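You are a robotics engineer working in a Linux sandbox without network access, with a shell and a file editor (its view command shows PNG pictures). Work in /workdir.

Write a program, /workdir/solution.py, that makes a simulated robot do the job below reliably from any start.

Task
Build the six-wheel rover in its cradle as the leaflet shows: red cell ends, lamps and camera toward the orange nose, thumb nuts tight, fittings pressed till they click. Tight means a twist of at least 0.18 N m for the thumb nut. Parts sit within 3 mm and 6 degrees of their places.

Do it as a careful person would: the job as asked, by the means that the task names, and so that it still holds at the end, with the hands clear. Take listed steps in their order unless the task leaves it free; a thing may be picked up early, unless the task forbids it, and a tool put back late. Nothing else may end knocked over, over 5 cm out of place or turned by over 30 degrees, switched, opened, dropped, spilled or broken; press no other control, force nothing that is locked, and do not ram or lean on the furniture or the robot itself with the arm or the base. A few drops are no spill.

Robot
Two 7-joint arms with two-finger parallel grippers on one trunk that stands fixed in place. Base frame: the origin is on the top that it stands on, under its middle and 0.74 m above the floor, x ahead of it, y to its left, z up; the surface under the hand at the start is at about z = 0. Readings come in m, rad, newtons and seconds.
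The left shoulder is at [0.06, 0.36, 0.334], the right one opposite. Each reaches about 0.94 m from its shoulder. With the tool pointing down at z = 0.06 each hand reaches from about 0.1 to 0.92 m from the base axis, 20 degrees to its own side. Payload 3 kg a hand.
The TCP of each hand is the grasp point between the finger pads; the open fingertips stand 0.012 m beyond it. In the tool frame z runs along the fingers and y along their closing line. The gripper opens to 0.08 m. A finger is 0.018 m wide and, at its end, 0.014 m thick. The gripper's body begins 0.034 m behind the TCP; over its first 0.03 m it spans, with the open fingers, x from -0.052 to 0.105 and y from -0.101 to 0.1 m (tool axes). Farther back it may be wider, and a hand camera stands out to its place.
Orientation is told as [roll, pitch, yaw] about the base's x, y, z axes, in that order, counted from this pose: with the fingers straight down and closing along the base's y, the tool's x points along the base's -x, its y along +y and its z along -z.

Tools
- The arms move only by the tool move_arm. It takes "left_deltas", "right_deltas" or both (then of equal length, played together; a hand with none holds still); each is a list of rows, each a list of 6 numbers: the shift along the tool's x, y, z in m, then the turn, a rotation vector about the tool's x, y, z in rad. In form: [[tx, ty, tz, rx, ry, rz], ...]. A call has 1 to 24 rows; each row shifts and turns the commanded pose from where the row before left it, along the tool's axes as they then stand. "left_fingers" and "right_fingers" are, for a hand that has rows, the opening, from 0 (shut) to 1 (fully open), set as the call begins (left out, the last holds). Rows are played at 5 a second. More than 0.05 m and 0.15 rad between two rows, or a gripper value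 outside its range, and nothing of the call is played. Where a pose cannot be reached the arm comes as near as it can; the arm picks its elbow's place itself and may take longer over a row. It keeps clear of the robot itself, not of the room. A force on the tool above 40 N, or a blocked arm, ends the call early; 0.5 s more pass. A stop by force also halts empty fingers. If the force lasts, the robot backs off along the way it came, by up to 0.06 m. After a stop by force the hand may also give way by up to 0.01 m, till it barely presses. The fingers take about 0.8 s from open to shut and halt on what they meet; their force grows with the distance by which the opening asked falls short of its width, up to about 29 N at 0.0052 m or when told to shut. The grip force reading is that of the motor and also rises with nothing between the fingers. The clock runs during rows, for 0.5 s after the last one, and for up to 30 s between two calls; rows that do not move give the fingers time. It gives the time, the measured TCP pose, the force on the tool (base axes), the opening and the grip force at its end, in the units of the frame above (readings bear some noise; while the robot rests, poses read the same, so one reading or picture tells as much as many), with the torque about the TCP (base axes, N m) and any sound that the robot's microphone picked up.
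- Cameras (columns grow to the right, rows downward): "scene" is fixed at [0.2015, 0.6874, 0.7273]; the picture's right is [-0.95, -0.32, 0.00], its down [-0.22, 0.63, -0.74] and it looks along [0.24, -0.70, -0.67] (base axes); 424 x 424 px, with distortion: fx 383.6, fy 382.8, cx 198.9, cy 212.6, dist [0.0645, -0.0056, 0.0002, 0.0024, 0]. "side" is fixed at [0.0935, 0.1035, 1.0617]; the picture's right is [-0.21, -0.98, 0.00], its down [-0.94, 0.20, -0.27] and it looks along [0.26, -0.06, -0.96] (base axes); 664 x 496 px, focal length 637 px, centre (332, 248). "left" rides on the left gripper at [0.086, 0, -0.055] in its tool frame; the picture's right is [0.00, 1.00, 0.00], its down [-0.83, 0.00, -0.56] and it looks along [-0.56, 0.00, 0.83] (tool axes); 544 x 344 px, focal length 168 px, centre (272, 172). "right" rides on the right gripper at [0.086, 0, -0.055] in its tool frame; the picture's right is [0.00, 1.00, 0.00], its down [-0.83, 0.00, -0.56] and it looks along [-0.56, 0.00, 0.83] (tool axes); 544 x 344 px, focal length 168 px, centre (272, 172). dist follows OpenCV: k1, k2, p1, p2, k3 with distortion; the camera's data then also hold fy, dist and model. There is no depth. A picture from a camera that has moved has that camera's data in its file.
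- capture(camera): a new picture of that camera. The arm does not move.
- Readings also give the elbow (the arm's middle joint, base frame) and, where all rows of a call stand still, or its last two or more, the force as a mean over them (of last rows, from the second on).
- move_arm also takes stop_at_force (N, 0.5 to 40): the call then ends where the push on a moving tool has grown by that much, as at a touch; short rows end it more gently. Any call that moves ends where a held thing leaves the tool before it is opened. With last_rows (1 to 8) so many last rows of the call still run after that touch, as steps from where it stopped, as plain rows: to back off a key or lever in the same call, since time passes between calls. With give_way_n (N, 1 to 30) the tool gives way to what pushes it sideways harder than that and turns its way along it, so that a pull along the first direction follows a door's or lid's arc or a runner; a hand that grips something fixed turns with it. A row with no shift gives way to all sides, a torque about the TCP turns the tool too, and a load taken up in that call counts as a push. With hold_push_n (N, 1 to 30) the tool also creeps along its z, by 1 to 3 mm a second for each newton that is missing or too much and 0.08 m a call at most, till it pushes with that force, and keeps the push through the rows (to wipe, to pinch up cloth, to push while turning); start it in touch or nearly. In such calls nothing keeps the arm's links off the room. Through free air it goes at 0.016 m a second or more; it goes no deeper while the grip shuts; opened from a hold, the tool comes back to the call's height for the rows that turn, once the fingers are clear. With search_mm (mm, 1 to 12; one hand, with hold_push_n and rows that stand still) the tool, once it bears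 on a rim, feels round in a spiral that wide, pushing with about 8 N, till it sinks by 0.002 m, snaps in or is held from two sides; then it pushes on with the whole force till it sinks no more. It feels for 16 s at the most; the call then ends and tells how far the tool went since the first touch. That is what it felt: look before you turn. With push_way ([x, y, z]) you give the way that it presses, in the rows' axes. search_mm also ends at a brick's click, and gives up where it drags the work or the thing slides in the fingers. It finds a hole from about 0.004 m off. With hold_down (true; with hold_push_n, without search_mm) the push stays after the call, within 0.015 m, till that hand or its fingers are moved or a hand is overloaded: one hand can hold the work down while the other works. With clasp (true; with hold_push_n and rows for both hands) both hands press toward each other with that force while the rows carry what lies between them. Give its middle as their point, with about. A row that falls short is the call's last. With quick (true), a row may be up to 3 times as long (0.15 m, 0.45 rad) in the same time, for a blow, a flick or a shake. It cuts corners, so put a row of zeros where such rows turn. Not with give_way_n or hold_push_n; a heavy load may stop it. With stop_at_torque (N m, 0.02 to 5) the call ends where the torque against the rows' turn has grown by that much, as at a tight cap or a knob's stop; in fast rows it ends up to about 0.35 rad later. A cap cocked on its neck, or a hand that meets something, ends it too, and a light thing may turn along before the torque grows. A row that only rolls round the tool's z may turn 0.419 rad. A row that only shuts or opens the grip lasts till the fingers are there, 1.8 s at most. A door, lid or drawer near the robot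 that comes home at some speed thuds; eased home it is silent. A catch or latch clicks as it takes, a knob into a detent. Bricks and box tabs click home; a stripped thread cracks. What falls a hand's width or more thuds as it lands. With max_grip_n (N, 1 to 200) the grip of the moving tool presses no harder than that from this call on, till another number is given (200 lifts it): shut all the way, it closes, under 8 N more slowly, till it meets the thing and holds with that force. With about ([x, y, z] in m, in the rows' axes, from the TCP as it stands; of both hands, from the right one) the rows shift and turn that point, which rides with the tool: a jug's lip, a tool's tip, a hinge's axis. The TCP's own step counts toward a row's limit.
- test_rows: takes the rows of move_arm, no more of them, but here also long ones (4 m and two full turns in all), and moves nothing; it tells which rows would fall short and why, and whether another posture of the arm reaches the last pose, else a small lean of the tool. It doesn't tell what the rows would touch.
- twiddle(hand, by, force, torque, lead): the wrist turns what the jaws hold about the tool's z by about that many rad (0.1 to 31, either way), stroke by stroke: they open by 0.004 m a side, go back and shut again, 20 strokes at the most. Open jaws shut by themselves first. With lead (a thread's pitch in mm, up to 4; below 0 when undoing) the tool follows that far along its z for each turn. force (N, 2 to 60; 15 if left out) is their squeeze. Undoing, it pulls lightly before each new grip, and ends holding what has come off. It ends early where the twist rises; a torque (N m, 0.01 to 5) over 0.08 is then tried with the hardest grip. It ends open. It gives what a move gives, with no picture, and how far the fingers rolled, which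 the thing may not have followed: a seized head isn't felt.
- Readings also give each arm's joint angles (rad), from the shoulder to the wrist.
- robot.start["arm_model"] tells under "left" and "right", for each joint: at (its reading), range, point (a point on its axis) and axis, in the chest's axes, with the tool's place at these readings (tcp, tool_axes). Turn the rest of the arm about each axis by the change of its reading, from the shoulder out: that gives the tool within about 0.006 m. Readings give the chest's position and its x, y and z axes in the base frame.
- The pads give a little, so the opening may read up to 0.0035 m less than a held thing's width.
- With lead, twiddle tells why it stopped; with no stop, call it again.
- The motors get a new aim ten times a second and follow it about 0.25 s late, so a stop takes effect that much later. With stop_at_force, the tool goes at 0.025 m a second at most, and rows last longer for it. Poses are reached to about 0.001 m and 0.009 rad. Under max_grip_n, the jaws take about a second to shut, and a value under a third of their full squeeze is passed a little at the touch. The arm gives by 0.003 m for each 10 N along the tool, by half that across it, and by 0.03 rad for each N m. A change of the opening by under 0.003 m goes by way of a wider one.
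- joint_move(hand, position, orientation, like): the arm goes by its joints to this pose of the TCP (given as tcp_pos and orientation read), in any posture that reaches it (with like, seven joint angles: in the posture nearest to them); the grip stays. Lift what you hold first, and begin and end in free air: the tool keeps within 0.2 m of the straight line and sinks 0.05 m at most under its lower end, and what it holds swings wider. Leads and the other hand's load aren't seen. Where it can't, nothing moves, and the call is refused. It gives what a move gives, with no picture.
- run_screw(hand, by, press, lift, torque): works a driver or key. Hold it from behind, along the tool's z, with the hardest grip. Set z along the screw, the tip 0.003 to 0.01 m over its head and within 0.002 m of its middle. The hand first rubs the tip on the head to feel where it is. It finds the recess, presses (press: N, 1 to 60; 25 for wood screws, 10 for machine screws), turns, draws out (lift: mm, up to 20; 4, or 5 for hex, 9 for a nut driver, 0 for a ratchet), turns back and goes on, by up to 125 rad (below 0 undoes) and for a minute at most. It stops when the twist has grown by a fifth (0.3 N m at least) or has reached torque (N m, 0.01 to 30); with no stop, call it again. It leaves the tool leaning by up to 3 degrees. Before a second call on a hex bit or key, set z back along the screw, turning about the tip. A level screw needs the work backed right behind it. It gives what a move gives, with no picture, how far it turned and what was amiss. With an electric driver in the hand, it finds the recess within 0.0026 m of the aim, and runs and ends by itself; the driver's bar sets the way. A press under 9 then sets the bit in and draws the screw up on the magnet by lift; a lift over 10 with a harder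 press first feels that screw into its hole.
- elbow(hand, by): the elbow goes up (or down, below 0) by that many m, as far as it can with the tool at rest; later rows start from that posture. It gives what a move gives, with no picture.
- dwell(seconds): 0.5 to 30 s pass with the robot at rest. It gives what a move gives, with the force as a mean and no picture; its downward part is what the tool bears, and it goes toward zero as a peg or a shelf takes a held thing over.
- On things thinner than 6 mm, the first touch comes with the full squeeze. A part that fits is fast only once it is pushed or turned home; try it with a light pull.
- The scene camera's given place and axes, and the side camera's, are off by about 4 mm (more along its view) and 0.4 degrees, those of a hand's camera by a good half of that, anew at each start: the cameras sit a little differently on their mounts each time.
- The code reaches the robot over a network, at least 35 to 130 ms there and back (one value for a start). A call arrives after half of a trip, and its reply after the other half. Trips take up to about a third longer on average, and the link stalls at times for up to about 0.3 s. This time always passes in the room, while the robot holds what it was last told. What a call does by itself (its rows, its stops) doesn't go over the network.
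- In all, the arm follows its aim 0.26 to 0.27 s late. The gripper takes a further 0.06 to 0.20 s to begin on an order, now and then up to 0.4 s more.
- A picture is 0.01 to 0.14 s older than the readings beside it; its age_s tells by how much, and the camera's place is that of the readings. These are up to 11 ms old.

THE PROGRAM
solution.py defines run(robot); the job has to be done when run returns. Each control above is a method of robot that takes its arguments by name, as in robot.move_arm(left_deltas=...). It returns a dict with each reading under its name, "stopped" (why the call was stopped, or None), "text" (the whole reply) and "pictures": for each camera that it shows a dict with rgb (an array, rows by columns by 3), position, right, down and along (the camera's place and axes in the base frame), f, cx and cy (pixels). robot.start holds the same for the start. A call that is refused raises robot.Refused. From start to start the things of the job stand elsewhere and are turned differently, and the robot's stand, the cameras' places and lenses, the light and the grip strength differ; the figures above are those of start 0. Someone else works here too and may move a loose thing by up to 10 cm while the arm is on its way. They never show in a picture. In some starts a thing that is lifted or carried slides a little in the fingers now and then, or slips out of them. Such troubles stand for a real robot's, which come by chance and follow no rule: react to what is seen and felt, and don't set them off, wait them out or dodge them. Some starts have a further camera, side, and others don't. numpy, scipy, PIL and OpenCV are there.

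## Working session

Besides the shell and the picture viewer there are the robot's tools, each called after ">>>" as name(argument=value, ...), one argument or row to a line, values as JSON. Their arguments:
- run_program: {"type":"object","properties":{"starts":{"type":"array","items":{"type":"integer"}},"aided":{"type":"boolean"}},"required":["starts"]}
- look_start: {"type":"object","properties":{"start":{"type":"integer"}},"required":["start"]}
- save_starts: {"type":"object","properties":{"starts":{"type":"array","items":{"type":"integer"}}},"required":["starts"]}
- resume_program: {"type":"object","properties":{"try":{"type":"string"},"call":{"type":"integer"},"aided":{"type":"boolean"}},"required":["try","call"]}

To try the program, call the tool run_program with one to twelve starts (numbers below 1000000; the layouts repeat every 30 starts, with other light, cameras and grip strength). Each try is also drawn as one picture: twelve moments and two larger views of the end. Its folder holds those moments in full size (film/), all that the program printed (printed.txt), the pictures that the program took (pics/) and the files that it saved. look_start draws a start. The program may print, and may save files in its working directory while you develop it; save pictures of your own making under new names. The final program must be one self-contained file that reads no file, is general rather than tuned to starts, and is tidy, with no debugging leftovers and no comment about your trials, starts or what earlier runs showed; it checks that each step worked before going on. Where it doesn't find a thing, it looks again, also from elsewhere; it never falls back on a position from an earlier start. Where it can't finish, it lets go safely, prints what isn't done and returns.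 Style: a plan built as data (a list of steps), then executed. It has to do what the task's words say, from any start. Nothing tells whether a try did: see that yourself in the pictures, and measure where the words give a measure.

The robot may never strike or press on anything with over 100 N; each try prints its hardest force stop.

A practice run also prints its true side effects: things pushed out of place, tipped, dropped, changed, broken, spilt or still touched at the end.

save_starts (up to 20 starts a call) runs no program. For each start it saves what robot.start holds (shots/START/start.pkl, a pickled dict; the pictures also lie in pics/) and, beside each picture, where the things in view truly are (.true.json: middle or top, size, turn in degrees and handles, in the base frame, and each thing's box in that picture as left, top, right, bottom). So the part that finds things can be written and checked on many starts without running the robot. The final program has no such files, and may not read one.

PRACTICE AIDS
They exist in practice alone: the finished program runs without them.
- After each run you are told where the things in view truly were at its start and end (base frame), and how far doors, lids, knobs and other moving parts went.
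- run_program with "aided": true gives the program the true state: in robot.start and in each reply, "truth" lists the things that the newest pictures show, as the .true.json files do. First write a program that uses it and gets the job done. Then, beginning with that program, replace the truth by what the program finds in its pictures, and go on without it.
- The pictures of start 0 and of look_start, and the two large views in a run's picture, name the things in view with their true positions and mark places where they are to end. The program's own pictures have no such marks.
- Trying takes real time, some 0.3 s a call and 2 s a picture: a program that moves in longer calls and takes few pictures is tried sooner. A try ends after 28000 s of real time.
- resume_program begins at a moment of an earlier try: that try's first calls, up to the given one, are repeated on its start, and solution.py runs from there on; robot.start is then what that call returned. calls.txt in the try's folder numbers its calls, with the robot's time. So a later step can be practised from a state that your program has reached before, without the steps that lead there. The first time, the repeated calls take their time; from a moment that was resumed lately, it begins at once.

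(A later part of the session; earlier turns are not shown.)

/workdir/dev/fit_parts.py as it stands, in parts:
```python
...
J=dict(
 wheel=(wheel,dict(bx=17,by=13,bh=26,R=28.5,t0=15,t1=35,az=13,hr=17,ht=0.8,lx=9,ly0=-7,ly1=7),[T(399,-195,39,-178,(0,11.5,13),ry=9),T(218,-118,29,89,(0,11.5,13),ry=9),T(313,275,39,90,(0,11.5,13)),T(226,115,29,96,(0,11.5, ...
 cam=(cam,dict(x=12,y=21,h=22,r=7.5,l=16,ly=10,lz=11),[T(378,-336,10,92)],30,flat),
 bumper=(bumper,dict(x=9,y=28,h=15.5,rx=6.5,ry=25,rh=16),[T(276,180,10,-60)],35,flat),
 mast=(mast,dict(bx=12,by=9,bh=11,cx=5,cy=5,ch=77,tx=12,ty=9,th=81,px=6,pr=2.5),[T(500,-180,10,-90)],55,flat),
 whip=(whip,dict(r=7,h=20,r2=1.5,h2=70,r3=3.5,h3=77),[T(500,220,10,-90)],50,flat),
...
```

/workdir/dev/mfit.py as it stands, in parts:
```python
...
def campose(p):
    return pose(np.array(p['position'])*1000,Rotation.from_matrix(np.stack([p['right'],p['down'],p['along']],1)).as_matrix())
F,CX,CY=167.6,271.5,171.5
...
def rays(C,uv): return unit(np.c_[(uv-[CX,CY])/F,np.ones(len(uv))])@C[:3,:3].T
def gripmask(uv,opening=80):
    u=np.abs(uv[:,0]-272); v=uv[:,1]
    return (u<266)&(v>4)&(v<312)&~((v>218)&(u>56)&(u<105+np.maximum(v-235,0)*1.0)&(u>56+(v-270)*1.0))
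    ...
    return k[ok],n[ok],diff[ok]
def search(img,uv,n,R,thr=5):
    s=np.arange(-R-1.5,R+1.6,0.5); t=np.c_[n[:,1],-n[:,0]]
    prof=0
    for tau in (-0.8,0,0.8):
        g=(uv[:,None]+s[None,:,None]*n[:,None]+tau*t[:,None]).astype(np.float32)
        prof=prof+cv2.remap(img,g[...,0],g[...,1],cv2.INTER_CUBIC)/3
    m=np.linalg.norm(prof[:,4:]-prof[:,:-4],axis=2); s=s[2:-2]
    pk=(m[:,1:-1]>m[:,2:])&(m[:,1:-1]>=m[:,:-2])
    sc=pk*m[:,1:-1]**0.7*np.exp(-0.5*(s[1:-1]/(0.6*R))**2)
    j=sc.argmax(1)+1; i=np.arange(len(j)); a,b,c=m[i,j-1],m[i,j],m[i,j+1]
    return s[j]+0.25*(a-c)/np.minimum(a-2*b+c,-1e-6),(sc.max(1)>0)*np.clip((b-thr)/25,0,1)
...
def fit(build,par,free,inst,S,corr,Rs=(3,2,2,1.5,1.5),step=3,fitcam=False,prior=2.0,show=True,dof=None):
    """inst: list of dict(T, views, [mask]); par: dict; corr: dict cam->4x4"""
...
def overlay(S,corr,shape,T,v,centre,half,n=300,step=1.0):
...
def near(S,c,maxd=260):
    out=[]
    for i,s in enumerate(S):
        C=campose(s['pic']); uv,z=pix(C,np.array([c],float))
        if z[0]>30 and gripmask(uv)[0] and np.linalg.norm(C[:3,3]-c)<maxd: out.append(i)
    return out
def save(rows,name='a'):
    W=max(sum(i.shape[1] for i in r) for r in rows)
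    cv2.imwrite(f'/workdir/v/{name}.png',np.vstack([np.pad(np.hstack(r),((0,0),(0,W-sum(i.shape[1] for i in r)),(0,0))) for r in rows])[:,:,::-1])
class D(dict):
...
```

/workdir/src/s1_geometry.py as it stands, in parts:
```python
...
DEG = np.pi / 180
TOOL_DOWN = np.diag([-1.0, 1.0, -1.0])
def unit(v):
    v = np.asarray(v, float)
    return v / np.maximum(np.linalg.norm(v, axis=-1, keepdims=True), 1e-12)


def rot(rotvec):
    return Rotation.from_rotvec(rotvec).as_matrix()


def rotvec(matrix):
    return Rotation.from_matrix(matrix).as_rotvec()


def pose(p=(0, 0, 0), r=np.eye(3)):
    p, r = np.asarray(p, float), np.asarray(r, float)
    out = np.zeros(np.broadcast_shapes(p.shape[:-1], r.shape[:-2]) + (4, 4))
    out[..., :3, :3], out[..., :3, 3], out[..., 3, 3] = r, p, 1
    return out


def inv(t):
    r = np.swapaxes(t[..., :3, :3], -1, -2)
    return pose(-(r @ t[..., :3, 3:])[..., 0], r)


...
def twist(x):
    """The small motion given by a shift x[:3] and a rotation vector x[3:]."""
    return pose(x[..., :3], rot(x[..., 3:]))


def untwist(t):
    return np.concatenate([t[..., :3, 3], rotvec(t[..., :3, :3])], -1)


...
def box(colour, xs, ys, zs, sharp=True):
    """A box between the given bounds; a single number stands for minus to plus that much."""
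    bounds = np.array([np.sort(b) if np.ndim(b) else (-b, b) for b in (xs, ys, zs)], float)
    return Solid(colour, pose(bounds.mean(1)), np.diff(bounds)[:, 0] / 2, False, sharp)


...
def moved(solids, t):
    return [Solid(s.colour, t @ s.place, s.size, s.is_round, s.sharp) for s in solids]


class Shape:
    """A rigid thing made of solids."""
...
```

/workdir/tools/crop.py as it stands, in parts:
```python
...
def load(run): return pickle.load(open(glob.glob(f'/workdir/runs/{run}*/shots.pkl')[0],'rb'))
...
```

View /workdir/v/a.png

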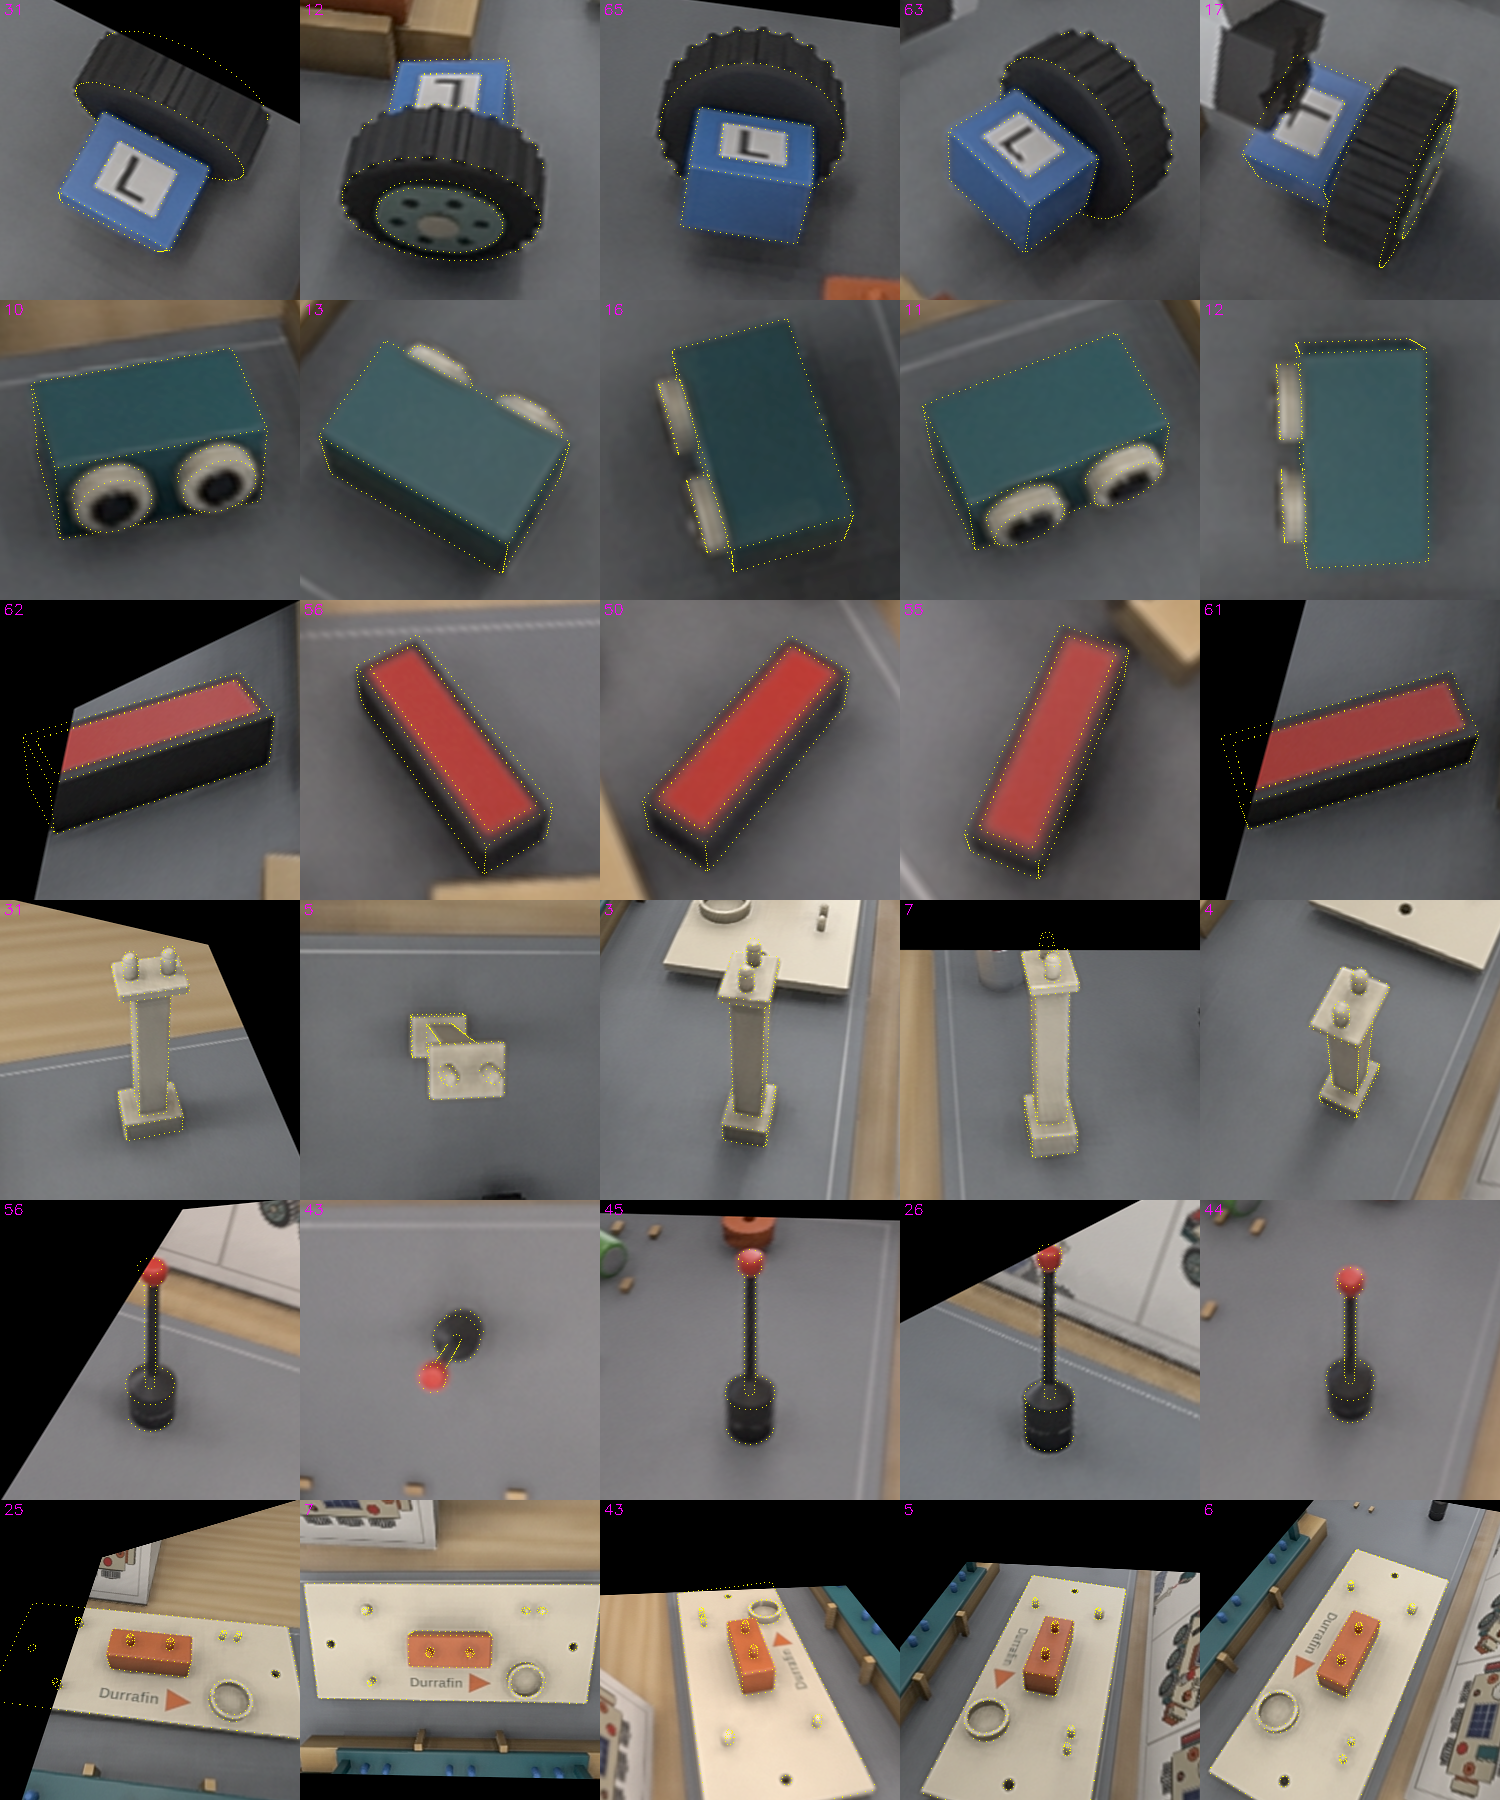

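```bash
cd /workdir/dev; export OMP_NUM_THREADS=1 OPENBLAS_NUM_THREADS=1; cat > ba.py <<'E'
from mfit import *
from scipy.optimize import least_squares
import mfit
S=crop.load('007')+crop.load('005')
sift=cv2.SIFT_create(1500,contrastThreshold=0.02)
cam=sys.argv[1]
V=[i for i,s in enumerate(S) if s['cam']==cam]
ft={}
for i in V:
    g=cv2.cvtColor(S[i]['pic']['rgb'],cv2.COLOR_RGB2GRAY)
    k,d=sift.detectAndCompute(g,None); uv=np.array([p.pt for p in k])-0.25; m=gripmask(uv); ft[i]=uv[m],d[m]
_,_,corr=pickle.load(open('chassis.pkl','rb'))
C={i:campose(S[i]['pic']) for i in V}
M=[]
bf=cv2.BFMatcher()
for i,j in itertools.combinations(V,2):
    b=np.linalg.norm(C[i][:3,3]-C[j][:3,3])
    if b>330 or len(ft[i][0])<5 or len(ft[j][0])<5: continue
    m=np.array([(a.queryIdx,a.trainIdx) for a,c in bf.knnMatch(ft[i][1],ft[j][1],k=2) if a.distance<0.7*c.distance])
    if len(m)<4: continue
    M.append(np.c_[np.full(len(m),i),np.full(len(m),j),ft[i][0][m[:,0]],ft[j][0][m[:,1]]])
M=np.concatenate(M); Ca=np.array([C[int(i)] for i in M[:,0]]); Cb=np.array([C[int(i)] for i in M[:,1]])
def res(x,pts=False):
    E=twist(x[:6]); A=Ca@E; B=Cb@E
    def r(T,uv):
        n=(uv-[CX+x[7],CY+x[8]])/(F+x[6]); n=n*(1+x[9]*(n**2).sum(1,keepdims=True))
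        return np.einsum('nij,nj->ni',T[:,:3,:3],unit(np.c_[n,np.ones(len(n))]))
    a,b=r(A,M[:,2:4]),r(B,M[:,4:6]); t=unit(B[:,:3,3]-A[:,:3,3])
    e=(np.cross(a,b)*t).sum(1)/np.sqrt((np.cross(t,a)**2).sum(1)+(np.cross(t,b)**2).sum(1))*F
    return e
x0=np.r_[untwist(corr[cam]),0,0,0,0]
ok=np.abs(res(x0))<1.5; M,Ca,Cb=M[ok],Ca[ok],Cb[ok]; print(len(M))
for free in ([0,1,2,3,4,5],[0,1,2,3,4,5,6],[0,1,2,3,4,5,6,7,8],range(10)):
    free=list(free)
    def f(y):
        x=x0.copy(); x[free]=y; return res(x)
    r=least_squares(f,x0[free],loss='cauchy',f_scale=0.2,x_scale='jac'); x=x0.copy(); x[free]=r.x
    print(x[:3].round(2),(x[3:6]/DEG).round(3),x[6:].round(4),'cost',round(r.cost,1),'med',np.median(np.abs(r.fun)).round(3))
E
python3 ba.py right; python3 ba.py left; python3 - <<'E'
from mfit import *
S=crop.load('007')
for s in S[:61:4]:
    r=s['read']; h=s['cam']
    T=pose(np.array(r[h+'_tcp_pos'])*1000,Rotation.from_euler('xyz',r[h+'_orientation']).as_matrix()@TOOL_DOWN)
    M=inv(T)@campose(s['pic']); print(h,M[:3,3].round(2),(rotvec(M[:3,:3])/DEG).round(2),s['pic']['age_s'])
E
```

```text
19044
[ 3.25 -2.95 -1.64] [-0.038  0.051  0.036] [0. 0. 0. 0.] cost 245.1 med 0.111
[ 3.25 -2.92 -1.42] [-0.033  0.049  0.036] [-0.2015  0.      0.      0.    ] cost 244.9 med 0.111
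[ 3.26 -2.85 -1.45] [-0.039  0.049  0.036] [-1.935e-01  1.000e-04  8.970e-02  0.000e+00] cost 244.8 med 0.111
[ 3.25 -2.84 -1.46] [-0.038  0.05   0.036] [-2.01e-01  2.70e-03  8.94e-02 -1.00e-04] cost 244.8 med 0.111
5864
[ 1.53 -1.53 -0.09] [0.016 0.048 0.097] [0. 0. 0. 0.] cost 83.6 med 0.121
[ 1.58 -1.54 -0.41] [0.01  0.037 0.097] [0.251 0.    0.    0.   ] cost 83.5 med 0.121
[ 1.73 -1.48 -0.52] [-0.006  0.042  0.096] [0.3315 0.1515 0.1098 0.    ] cost 83.4 med 0.12
[ 1.73 -1.48 -0.53] [-0.004  0.041  0.096] [ 3.284e-01  1.472e-01  1.042e-01 -1.000e-04] cost 83.4 med 0.12
right [ 85.03  -0.6  -51.49] [-26.73 -26.93  86.92] 0.027
right [ 85.64  -0.49 -51.61] [-26.78 -26.83  87.  ] 0.031
right [ 85.46  -0.19 -52.05] [-26.71 -26.73  87.03] 0.036
right [ 85.34  -0.49 -51.21] [-26.68 -26.75  87.  ] 0.033
right [ 85.33  -0.4  -51.67] [-26.76 -26.82  87.  ] 0.048
right [ 85.63  -0.45 -51.39] [-26.83 -26.73  86.97] 0.042
right [ 84.51  -1.07 -51.96] [-26.7  -26.8   87.06] 0.037
right [ 86.33   0.35 -51.71] [-26.83 -26.72  87.1 ] 0.035
right [ 85.1   -1.15 -52.  ] [-26.83 -26.83  87.03] 0.054
right [ 87.    -0.59 -51.8 ] [-26.8  -26.71  87.  ] 0.037
left [ 86.38  -0.58 -53.29] [-26.77 -26.81  86.94] 0.044
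left [ 85.77  -1.1  -53.36] [-26.77 -26.79  87.02] 0.055
left [ 85.99  -1.3  -53.35] [-26.77 -26.79  87.04] 0.047
left [ 85.82  -1.3  -53.45] [-26.75 -26.82  87.02] 0.045
left [ 84.21  -0.6  -53.67] [-26.82 -26.88  87.05] 0.043
left [ 86.29  -1.25 -53.87] [-26.8  -26.75  86.99] 0.051
```

```bash
cd /workdir/dev; export OMP_NUM_THREADS=1 OPENBLAS_NUM_THREADS=1; cat > t2.py <<'E'
import sys; sys.argv=sys.argv[:1]
src=open('fit_parts.py').read().split('rows=[]')[0]; exec(src)
exec(open('fit_chassis.py').read().split('par=dict')[0].split('[8:14]')[1])
cp,ci,_=pickle.load(open('chassis.pkl','rb'))
corr={'right':twist(np.r_[3.25,-2.95,-1.64,np.array([-0.038,0.051,0.036])*DEG]),'left':twist(np.r_[1.53,-1.53,-0.09,np.array([0.016,0.048,0.097])*DEG])}
J['chassis']=(chassis,cp,[ci[0]['T']],0,None)
for n in ('chassis','deck','bumper','nut','mast','can','cam'):
    b,par,Ts,half,st=J[n]
    for T0 in Ts:
      for h in ('left','right'):
        v=[i for i in near(S,T0[:3,3],300) if S[i]['cam']==h]
        if len(v)<3: continue
        inst=[dict(T=T0.copy(),views=v,**({'stiff':st[:2]+[.01]+st[3:]} if st else {}))]
        fit(b,par,[],inst,S,corr,Rs=(4,3,2,2),show=False,step=2 if n not in('deck','chassis') else 5)
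        print(n,h,len(v),T0[:3,3].round(1),(inst[0]['T'][:3,3]-T0[:3,3]).round(1))
E
python3 t2.py
```

```text
chassis left 11 [348.7  -0.5   2.3] [ 0.5 -0.6  1.8]
chassis right 22 [348.7  -0.5   2.3] [-0.1  0.2  0.3]
deck left 10 [487.   9.  18.] [-0.9 -0.9  0.8]
deck right 19 [487.   9.  18.] [-1.5 -0.5 -0.6]
bumper left 11 [276. 180.  10.] [-0.7 -1.1 -0.7]
bumper right 8 [276. 180.  10.] [-1.6 -0.3 -2.2]
nut left 5 [471. 340.  10.] [-0.7 -1.1 -1.8]
nut left 13 [375. 229.  10.] [-0.9 -1.2 -1.4]
nut right 4 [375. 229.  10.] [-1.3 -0.  -3.1]
mast right 18 [ 500. -180.   10.] [-1.8 -0.4 -1.6]
can right 13 [ 509. -293.   10.] [-1.3 -0.5 -3.4]
cam right 13 [ 378. -336.   10.] [-1.4 -0.5 -2.3]
```

```bash
cd /workdir/dev; export OMP_NUM_THREADS=1 OPENBLAS_NUM_THREADS=1; python3 - <<'E'
s=open('mfit.py').read()
s=s.replace("""    m=np.linalg.norm(prof[:,4:]-prof[:,:-4],axis=2); s=s[2:-2]
""","""    prof=np.clip(prof,1,255); ref=prof.mean((1,2),keepdims=True); prof=ref*(prof/ref)**GAM[0]/GAM[0]
    m=np.linalg.norm(prof[:,4:]-prof[:,:-4],axis=2); s=s[2:-2]
""").replace("def search(","GAM=[1.0]\ndef search(")
open('mfit.py','w').write(s)
E
cat > t3.py <<'E'
import sys; sys.argv=sys.argv[:1]
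src=open('fit_parts.py').read().split('rows=[]')[0]; exec(src)
corr={'right':twist(np.r_[3.25,-2.95,-1.64,np.array([-0.038,0.051,0.036])*DEG]),'left':twist(np.r_[1.53,-1.53,-0.09,np.array([0.016,0.048,0.097])*DEG])}
for n,h in (('bumper','left'),('bumper','right'),('cam','right'),('deck','right')):
  for g in (1,1.6,2.2):
    GAM[0]=g
    b,par,Ts,half,st=J[n]; par=dict(par)
    v=[i for i in near(S,Ts[0][:3,3],300) if S[i]['cam']==h]
    inst=[dict(T=Ts[0].copy(),views=v,stiff=st[:2]+[.01]+st[3:])]
    fit(b,par,[],inst,S,corr,Rs=(4,3,2),show=False,step=3)
    fr=[k for k in ('x','y','h','rx','ry','hx0','hx1','hy0','hy1','hh') if k in par and (n,k)!=('deck','h')]
    fit(b,par,fr,inst,S,corr,Rs=(2,2,1.5,1.5),show=False,step=2)
    print(n,h,g,{k:round(float(par[k]),2) for k in fr},inst[0]['T'][:3,3].round(1))
E
python3 t3.py; python3 fit_parts.py nut cell can
```

```text
bumper left 1 {'x': 8.57, 'y': 27.55, 'h': 15.89, 'rx': 6.67, 'ry': 25.62} [275.1 178.8   9.3]
bumper left 1.6 {'x': 8.64, 'y': 27.68, 'h': 15.89, 'rx': 6.25, 'ry': 25.26} [275.1 178.8   9.1]
bumper left 2.2 {'x': 8.77, 'y': 27.82, 'h': 15.9, 'rx': 6.04, 'ry': 25.03} [275.1 178.8   9. ]
bumper right 1 {'x': 8.49, 'y': 27.67, 'h': 15.93, 'rx': 6.18, 'ry': 25.37} [274.6 179.3   7.9]
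bumper right 1.6 {'x': 8.62, 'y': 27.68, 'h': 15.9, 'rx': 6.08, 'ry': 25.14} [274.6 179.4   7.9]
bumper right 2.2 {'x': 8.64, 'y': 27.75, 'h': 15.92, 'rx': 5.99, 'ry': 25.02} [274.6 179.4   7.9]
cam right 1 {'x': 11.8, 'y': 20.83, 'h': 20.69} [ 376.7 -336.5    8.3]
cam right 1.6 {'x': 11.84, 'y': 20.85, 'h': 20.82} [ 376.7 -336.5    8.2]
cam right 2.2 {'x': 11.87, 'y': 20.86, 'h': 20.91} [ 376.7 -336.4    8.1]
deck right 1 {'x': 112.09, 'y': 46.96, 'rx': 59.87, 'ry': -26.94, 'hx0': -29.45, 'hx1': 29.37, 'hy0': -11.16, 'hy1': 11.66, 'hh': 24.11} [485.5   8.5  17.4]
deck right 1.6 {'x': 112.03, 'y': 46.9, 'rx': 59.88, 'ry': -26.97, 'hx0': -29.45, 'hx1': 29.43, 'hy0': -11.29, 'hy1': 11.64, 'hh': 24.21} [485.5   8.6  17.5]
deck right 2.2 {'x': 111.98, 'y': 46.86, 'rx': 59.89, 'ry': -26.99, 'hx0': -29.44, 'hx1': 29.47, 'hy0': -11.38, 'hy1': 11.62, 'hh': 24.28} [485.5   8.6  17.4]
## nut
rms 0.23 n 1910 good 0.82
r=12.21 h=10.99 r2=2.66
  T [470.1 339.6   9.6] [0.01 0.   0.  ]
  T [373.8 228.4  10.2] [0.01 0.   0.  ]
## cell
rms 0.21 n 1308 good 0.91
r=8.96 r2=8.71 l=31.71 m=20.33
  T [387.9 316.9  16.4] [ -0.    -0.74 149.27]
  T [169.2 269.2   6.3] [-0.000e+00  3.000e-02  1.265e+02]
## can
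rms 0.18 n 1148 good 0.87
r=12.26 h=24.79 r2=12.29 h2=30.92
  T [ 507.7 -293.6    8.2] [-0.01  0.   -0.  ]
```

```bash
cd /workdir/dev; export OMP_NUM_THREADS=1 OPENBLAS_NUM_THREADS=1; sed -i 's/^GAM=\[1.0\]/GAM=[2.2]/' mfit.py; cat > t4.py <<'E'
from mfit import *
S=crop.load('007')+crop.load('005')
corr={'right':twist(np.r_[3.25,-2.95,-1.64,np.array([-0.038,0.051,0.036])*DEG]),'left':twist(np.r_[1.53,-1.53,-0.09,np.array([0.016,0.048,0.097])*DEG])}
def at(v,u_,v_,z):
    C=campose(S[v]['pic'])@corr[S[v]['cam']]; r=rays(C,np.array([[u_,v_]],float))[0]; return (C[:3,3]+r*(z-C[2,3])/r[2]).round(0)
for z in (80,100,120,140): print(z,at(38,275,150,z),at(39,306,197,z),at(38,412,150,z),at(39,306,265,z),at(38,340,56,z),at(38,320,229,z))
def env(p):
    p=D(p)
    s=[box('grey',(p.x0,p.x1),(p.y0,p.y1),(0,10)),box('wood',(p.r0,p.r1),(p.ry0,p.ry1),(10,p.rt)),box('wood',(-p.r1,-p.r0),(p.ly0,p.ly1),(10,p.rt))]
    return s
par=dict(x0=-375,x1=375,y0=-125,y1=190,r0=175,r1=375,ry0=-37,ry1=-13,ly0=-37,ly1=-13,rt=27)
inst=[dict(T=pose((349,-0.7,-1.5),rot(-Z*90*DEG)),views=[i for i in range(61)],stiff=[1e5]*3+[1e9]*3)]
fit(env,par,list(par),inst,S,corr,Rs=(8,6,4,3,2),step=10,prior=10)
def leaf(p):
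    p=D(p); return moved([box('white',(p.a,p.b),(0,p.L),(-1,0))],pose((0,p.y,0),rot(X*p.t*DEG)))
par=dict(a=-210,b=210,L=297,y=225,t=62)
inst[0]['views']=[0,32,35,36,38,39,40,41,60,5,6,43,44,45]+list(range(61,69))
fit(leaf,par,list(par),inst,S,corr,Rs=(10,8,6,4,3,2),step=10,prior=10)
sh=Shape(leaf(par))
save([[overlay(S,corr,sh,inst[0]['T'],v,(0,250,100),300,450,8) for v in (36,60,35)]])
E
python3 t4.py
```

```text
80 [388. 408.  80.] [385. 419.  80.] [389. 658.  80.] [357. 657.  80.] [226. 520.  80.] [538. 494.  80.]
100 [389. 407. 100.] [391. 400. 100.] [389. 642. 100.] [365. 618. 100.] [238. 512. 100.] [529. 488. 100.]
120 [390. 407. 120.] [396. 382. 120.] [390. 625. 120.] [373. 578. 120.] [249. 505. 120.] [520. 482. 120.]
140 [390. 406. 140.] [402. 363. 140.] [391. 608. 140.] [382. 538. 140.] [260. 497. 140.] [511. 475. 140.]
rms 0.28 n 6143 good 0.75
x0=-371.62 x1=378.42 y0=-124.56 y1=187.77 r0=175.03 r1=374.70 ry0=-38.07 ry1=-12.41 ly0=-38.16 ly1=-12.20 rt=25.96
  T [349.   -0.7  -1.5] [ 0.e+00  1.e-02 -9.e+01]
rms 0.42 n 1323 good 0.34
a=-210.75 b=205.43 L=300.15(±0.4) y=220.83 t=61.09
  T [349.   -0.7  -1.5] [ 0.e+00  1.e-02 -9.e+01]
```

View /workdir/v/a.png

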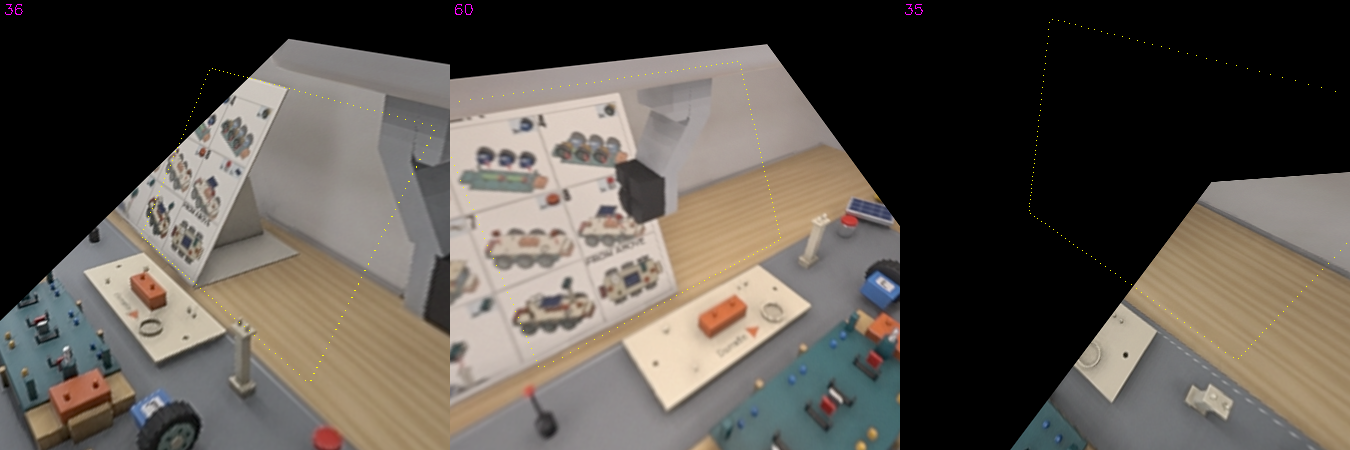

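```bash
cd /workdir/dev; export OMP_NUM_THREADS=1 OPENBLAS_NUM_THREADS=1; sed -i "s/^inst\[0\]\['views'\]=.*/inst[0]['views']=[0,1,2,3]+list(range(61,75))/; s/for v in (36,60,35)/for v in (0,4,5,7)/; s/300,450,8/300,330,8/; s/^fit(env.*//; s/^for z in.*//" t4.py; python3 t4.py
```

```text
rms 0.42 n 859 good 0.41
a=-210.95 b=205.21 L=297.00(±10.0) y=221.54 t=61.29
  T [349.   -0.7  -1.5] [ -0.   0. -90.]
```

View /workdir/v/a.png

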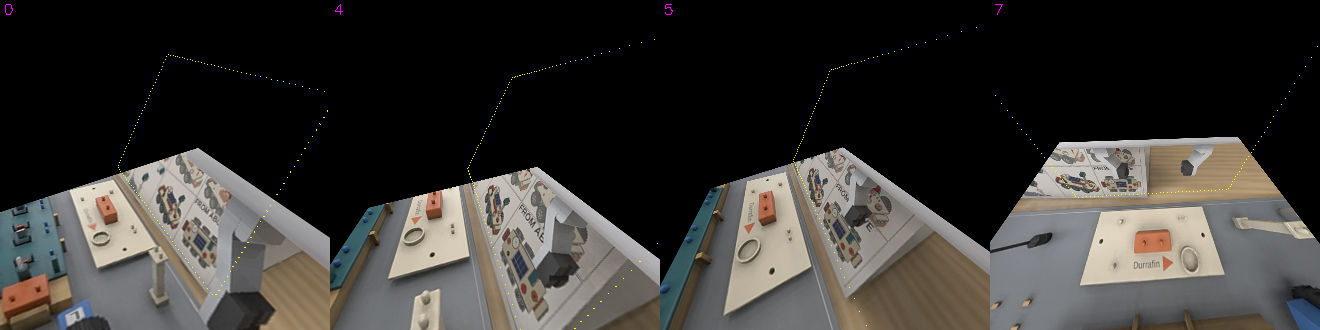

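```bash
cd /workdir; ls; ls dev src tools runs; cat src/s1_geometry.py
```

```text
dev
pics
runs
shots
solution.py
src
start0
tools
v
dev:
__pycache__
ba.py
base.py
chassis.pkl
fit_chassis.py
fit_parts.py
kin.py
mfit.py
t2.py
t3.py
t4.py

runs:
003_start0
004_start22
005_start0
006_start0
007_start0

src:
s1_geometry.py

tools:
crop.py
leaf.py
list.py
ortho.py
sheet.py
show.py
t1.py
tri.py
import itertools
from dataclasses import dataclass, field

import cv2
import numpy as np
from scipy import ndimage
from scipy.spatial import cKDTree
from scipy.spatial.transform import Rotation

# ======================================================================================
# Geometry.  Lengths are in mm, angles in rad, poses are 4 x 4 matrices.
# ======================================================================================

X, Y, Z = np.eye(3)
DEG = np.pi / 180
TOOL_DOWN = np.diag([-1.0, 1.0, -1.0])


def unit(v):
    v = np.asarray(v, float)
    return v / np.maximum(np.linalg.norm(v, axis=-1, keepdims=True), 1e-12)


def rot(rotvec):
    return Rotation.from_rotvec(rotvec).as_matrix()


def rotvec(matrix):
    return Rotation.from_matrix(matrix).as_rotvec()


def pose(p=(0, 0, 0), r=np.eye(3)):
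    p, r = np.asarray(p, float), np.asarray(r, float)
    out = np.zeros(np.broadcast_shapes(p.shape[:-1], r.shape[:-2]) + (4, 4))
    out[..., :3, :3], out[..., :3, 3], out[..., 3, 3] = r, p, 1
    return out


def inv(t):
    r = np.swapaxes(t[..., :3, :3], -1, -2)
    return pose(-(r @ t[..., :3, 3:])[..., 0], r)


def apply(t, points):
    return points @ np.swapaxes(t[..., :3, :3], -1, -2) + (t[:3, 3] if t.ndim == 2 else t[..., None, :3, 3])


def shifted(t, by):
    return pose(by) @ t


def twist(x):
    """The small motion given by a shift x[:3] and a rotation vector x[3:]."""
    return pose(x[..., :3], rot(x[..., 3:]))


def untwist(t):
    return np.concatenate([t[..., :3, 3], rotvec(t[..., :3, :3])], -1)


def gap(a, b):
    """Distance and angle between two poses."""
    x = untwist(inv(a) @ b)
    return np.linalg.norm(x[..., :3], axis=-1), np.linalg.norm(x[..., 3:], axis=-1)


def between(a, b, fractions):
    """Poses on the straight way from a to b."""
    f = np.asarray(fractions, float)[:, None]
    turn = rotvec(a[:3, :3].T @ b[:3, :3])
    return pose(a[:3, 3] + f * (b[:3, 3] - a[:3, 3]), a[:3, :3] @ rot(f * turn))


def frame(z, y_hint):
    """Axes whose z is as given and whose y is as near to the hint as it can be."""
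    z = unit(z)
    x = unit(np.cross(y_hint, z))
    return np.stack([x, np.cross(z, x), z], -1)


def sphere_points(n):
    k = np.arange(n) + 0.5
    z, a = 1 - 2 * k / n, k * np.pi * (3 - 5 ** 0.5)
    return np.stack([np.sqrt(1 - z * z) * np.cos(a), np.sqrt(1 - z * z) * np.sin(a), z], -1)


def ring(angles):
    return np.stack([np.cos(angles), np.sin(angles), np.zeros_like(angles)], -1)


@dataclass
class Solid:
    """A box (size: half edges) or a cone about its z (size: lower radius, upper radius, half length)."""
    colour: str
    place: np.ndarray
    size: np.ndarray
    is_round: bool = False
    sharp: bool = True      # its outline is exact enough to measure by

    def planes(self):
        a, b, h = self.size
        if self.is_round:
            n = ring(np.arange(16) * np.pi / 8) + Z * (a - b) / (2 * h)
            d = np.r_[h, h, (a + b) / 2 / np.linalg.norm(n, axis=1)]
            n = np.r_[[Z, -Z], unit(n)]
        else:
            n, d = np.tile([Z, -Z, X, -X, Y, -Y], (3, 1)), np.tile([h, h, a, a, b, b], 3)
        n = n @ self.place[:3, :3].T
        return n, d + n @ self.place[:3, 3]

    def outline(self, eye, step):
        """Points and tangents on its edges, and on the contour seen from eye."""
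        a, b, h = self.size
        lines, points, tangents = [], [], []
        if self.is_round:
            for r, z in ((a, -h), (b, h)):
                angles = np.linspace(0, 2 * np.pi, max(8, round(2 * np.pi * r / step)), endpoint=False)
                points.append(r * ring(angles) + z * Z)
                tangents.append(ring(angles + np.pi / 2))
            e = apply(inv(self.place), eye)
            cos = ((a + b) / 2 + (b - a) / (2 * h) * e[2]) / max(np.hypot(e[0], e[1]), 1e-6)
            for u in ring(np.arctan2(e[1], e[0]) + np.array([-1, 1]) * np.arccos(np.clip(cos, -1, 1))):
                lines.append((a * u - h * Z, b * u + h * Z))
        else:
            corners = np.array(list(itertools.product((-a, a), (-b, b), (-h, h))))
            lines = [(corners[i], corners[i | bit]) for i in range(8) for bit in (1, 2, 4) if not i & bit]
        for p, q in lines:
            length = np.linalg.norm(q - p)
            n = int(np.clip(round(length / step), length > 1.3, 40))
            points.append(p + (np.arange(n)[:, None] + 0.5) / max(n, 1) * (q - p))
            tangents.append(np.tile(unit(q - p), (n, 1)))
        return apply(self.place, np.concatenate(points)), np.concatenate(tangents) @ self.place[:3, :3].T

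    def surface(self, step):
        """Points on its faces with their normals and areas."""
        a, b, h = self.size
        out = []

        def cells(half):
            n = max(1, round(2 * half / step))
            return (np.arange(n) + 0.5) / n * 2 * half - half

        if self.is_round:
            slant = np.hypot(h, (a - b) / 2)
            for f in cells(slant) / slant:
                r = (a + b) / 2 + (b - a) / 2 * f
                n = max(6, round(2 * np.pi * r / step))
                u = ring(np.arange(n) * 2 * np.pi / n + 7 * f)
                out.append((r * u + f * h * Z, unit(u + Z * (a - b) / (2 * h)),
                            np.full(n, 4 * np.pi * r * slant / n / len(cells(slant)))))
            for r, side in ((a, -1), (b, 1)):
                n = max(1, round(np.pi * r * r / step ** 2))
                k = np.arange(n)
                disc = ring(k * 2.39996) * (r * np.sqrt((k + 0.5 * (n > 1)) / n))[:, None]
                out.append((disc + side * h * Z, np.tile(side * Z, (n, 1)), np.full(n, np.pi * r * r / n)))
        else:
            for axis, side in itertools.product(range(3), (-1, 1)):
                spans = [[side * s] if i == axis else cells(s) for i, s in enumerate(self.size)]
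                grid = np.array(list(itertools.product(*spans)))
                area = 4 * np.prod(self.size) / self.size[axis] / len(grid)
                out.append((grid, np.tile(side * np.eye(3)[axis], (len(grid), 1)), np.full(len(grid), area)))
        p, n, area = (np.concatenate(column) for column in zip(*out))
        return apply(self.place, p), n @ self.place[:3, :3].T, area


def box(colour, xs, ys, zs, sharp=True):
    """A box between the given bounds; a single number stands for minus to plus that much."""
    bounds = np.array([np.sort(b) if np.ndim(b) else (-b, b) for b in (xs, ys, zs)], float)
    return Solid(colour, pose(bounds.mean(1)), np.diff(bounds)[:, 0] / 2, False, sharp)


def rod(colour, radius, span, at=(0, 0), axis=2, sharp=True):
    """A cylinder, or with two radii a cone, along an axis; at gives its two other coordinates."""
    axes = np.roll(np.eye(3), 2 - axis, axis=1)
    size = np.r_[np.broadcast_to(radius, 2), (span[1] - span[0]) / 2]
    return Solid(colour, pose(np.insert(np.array(at, float), axis, np.mean(span)), axes), size, True, sharp)


def moved(solids, t):
    return [Solid(s.colour, t @ s.place, s.size, s.is_round, s.sharp) for s in solids]


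class Shape:
    """A rigid thing made of solids."""

    def __init__(self, solids):
        self.solids = solids
        self.normals, self.offsets = (np.array(c, np.float32) for c in zip(*(s.planes() for s in solids)))
        self.centres = np.array([s.place[:3, 3] for s in solids])
        self.radii = np.array([np.hypot(max(s.size[:2]), s.size[2]) * 1.03 if s.is_round
                               else np.linalg.norm(s.size) for s in solids])
        self.cache = {}

    def cast(self, origins, rays):
        """First hit of each unit ray: its distance (inf if none), the solid (-1) and the normal there."""
        origins = np.broadcast_to(origins, rays.shape)
        along = rays @ self.centres.T - (origins * rays).sum(1)[:, None]
        apart = ((origins ** 2).sum(1)[:, None] - 2 * origins @ self.centres.T + (self.centres ** 2).sum(1))
        ray, solid = np.nonzero((apart - along ** 2 < self.radii ** 2) & (along > -self.radii))
        normals = self.normals[solid]
        slope = np.einsum('nkj,nj->nk', normals, rays[ray].astype(np.float32))
        room = self.offsets[solid] - np.einsum('nkj,nj->nk', normals, origins[ray].astype(np.float32))
        t = room / np.where(np.abs(slope) < 1e-7, np.float32(1e-7), slope)
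        entering = slope <= -1e-7
        entries = np.where(entering, t, -np.inf)
        face, entry = entries.argmax(1), entries.max(1)
        hit = np.nonzero((entry > 0) & (entry < np.where(entering, np.inf, t).min(1)))[0]
        hit = hit[np.argsort(-entry[hit])]
        depth, index, normal = np.full(len(rays), np.inf), np.full(len(rays), -1), np.zeros(rays.shape)
        depth[ray[hit]], index[ray[hit]], normal[ray[hit]] = entry[hit], solid[hit], normals[hit, face[hit]]
        return depth, index, normal

    def depth_inside(self, points):
        """How deep each point lies in the shape; below 0 outside."""
        return np.max([(d - points @ n.T).min(1) for n, d in zip(self.normals, self.offsets)], 0)

    def outline(self, eye, step):
        parts = [(*s.outline(eye, step), i) for i, s in enumerate(self.solids) if s.sharp]
        return (np.concatenate([p for p, _, _ in parts]), np.concatenate([t for _, t, _ in parts]),
                np.concatenate([np.full(len(p), i) for p, _, i in parts]))

    def surface(self, step):
        """Outer surface samples: points, normals, areas and the solids they lie on."""
        if ('surface', step) not in self.cache:
            parts = [s.surface(step) for s in self.solids]
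            owner = np.concatenate([np.full(len(p[0]), i) for i, p in enumerate(parts)])
            p, n, area = (np.concatenate(column) for column in zip(*parts))
            outer = self.depth_inside(p + 0.05 * n) < 0
            self.cache['surface', step] = p[outer], n[outer], area[outer], owner[outer]
        return self.cache['surface', step]

    def cloud(self, step):
        """Points that cover its faces and edges, for keeping clear of it."""
        if ('cloud', step) not in self.cache:
            edges = np.concatenate([s.outline(1e3 * X, step)[0] for s in self.solids])
            points = np.r_[edges[self.depth_inside(edges) < 0.2], self.surface(step * 1.5)[0]]
            self.cache['cloud', step] = points
        return self.cache['cloud', step]
```

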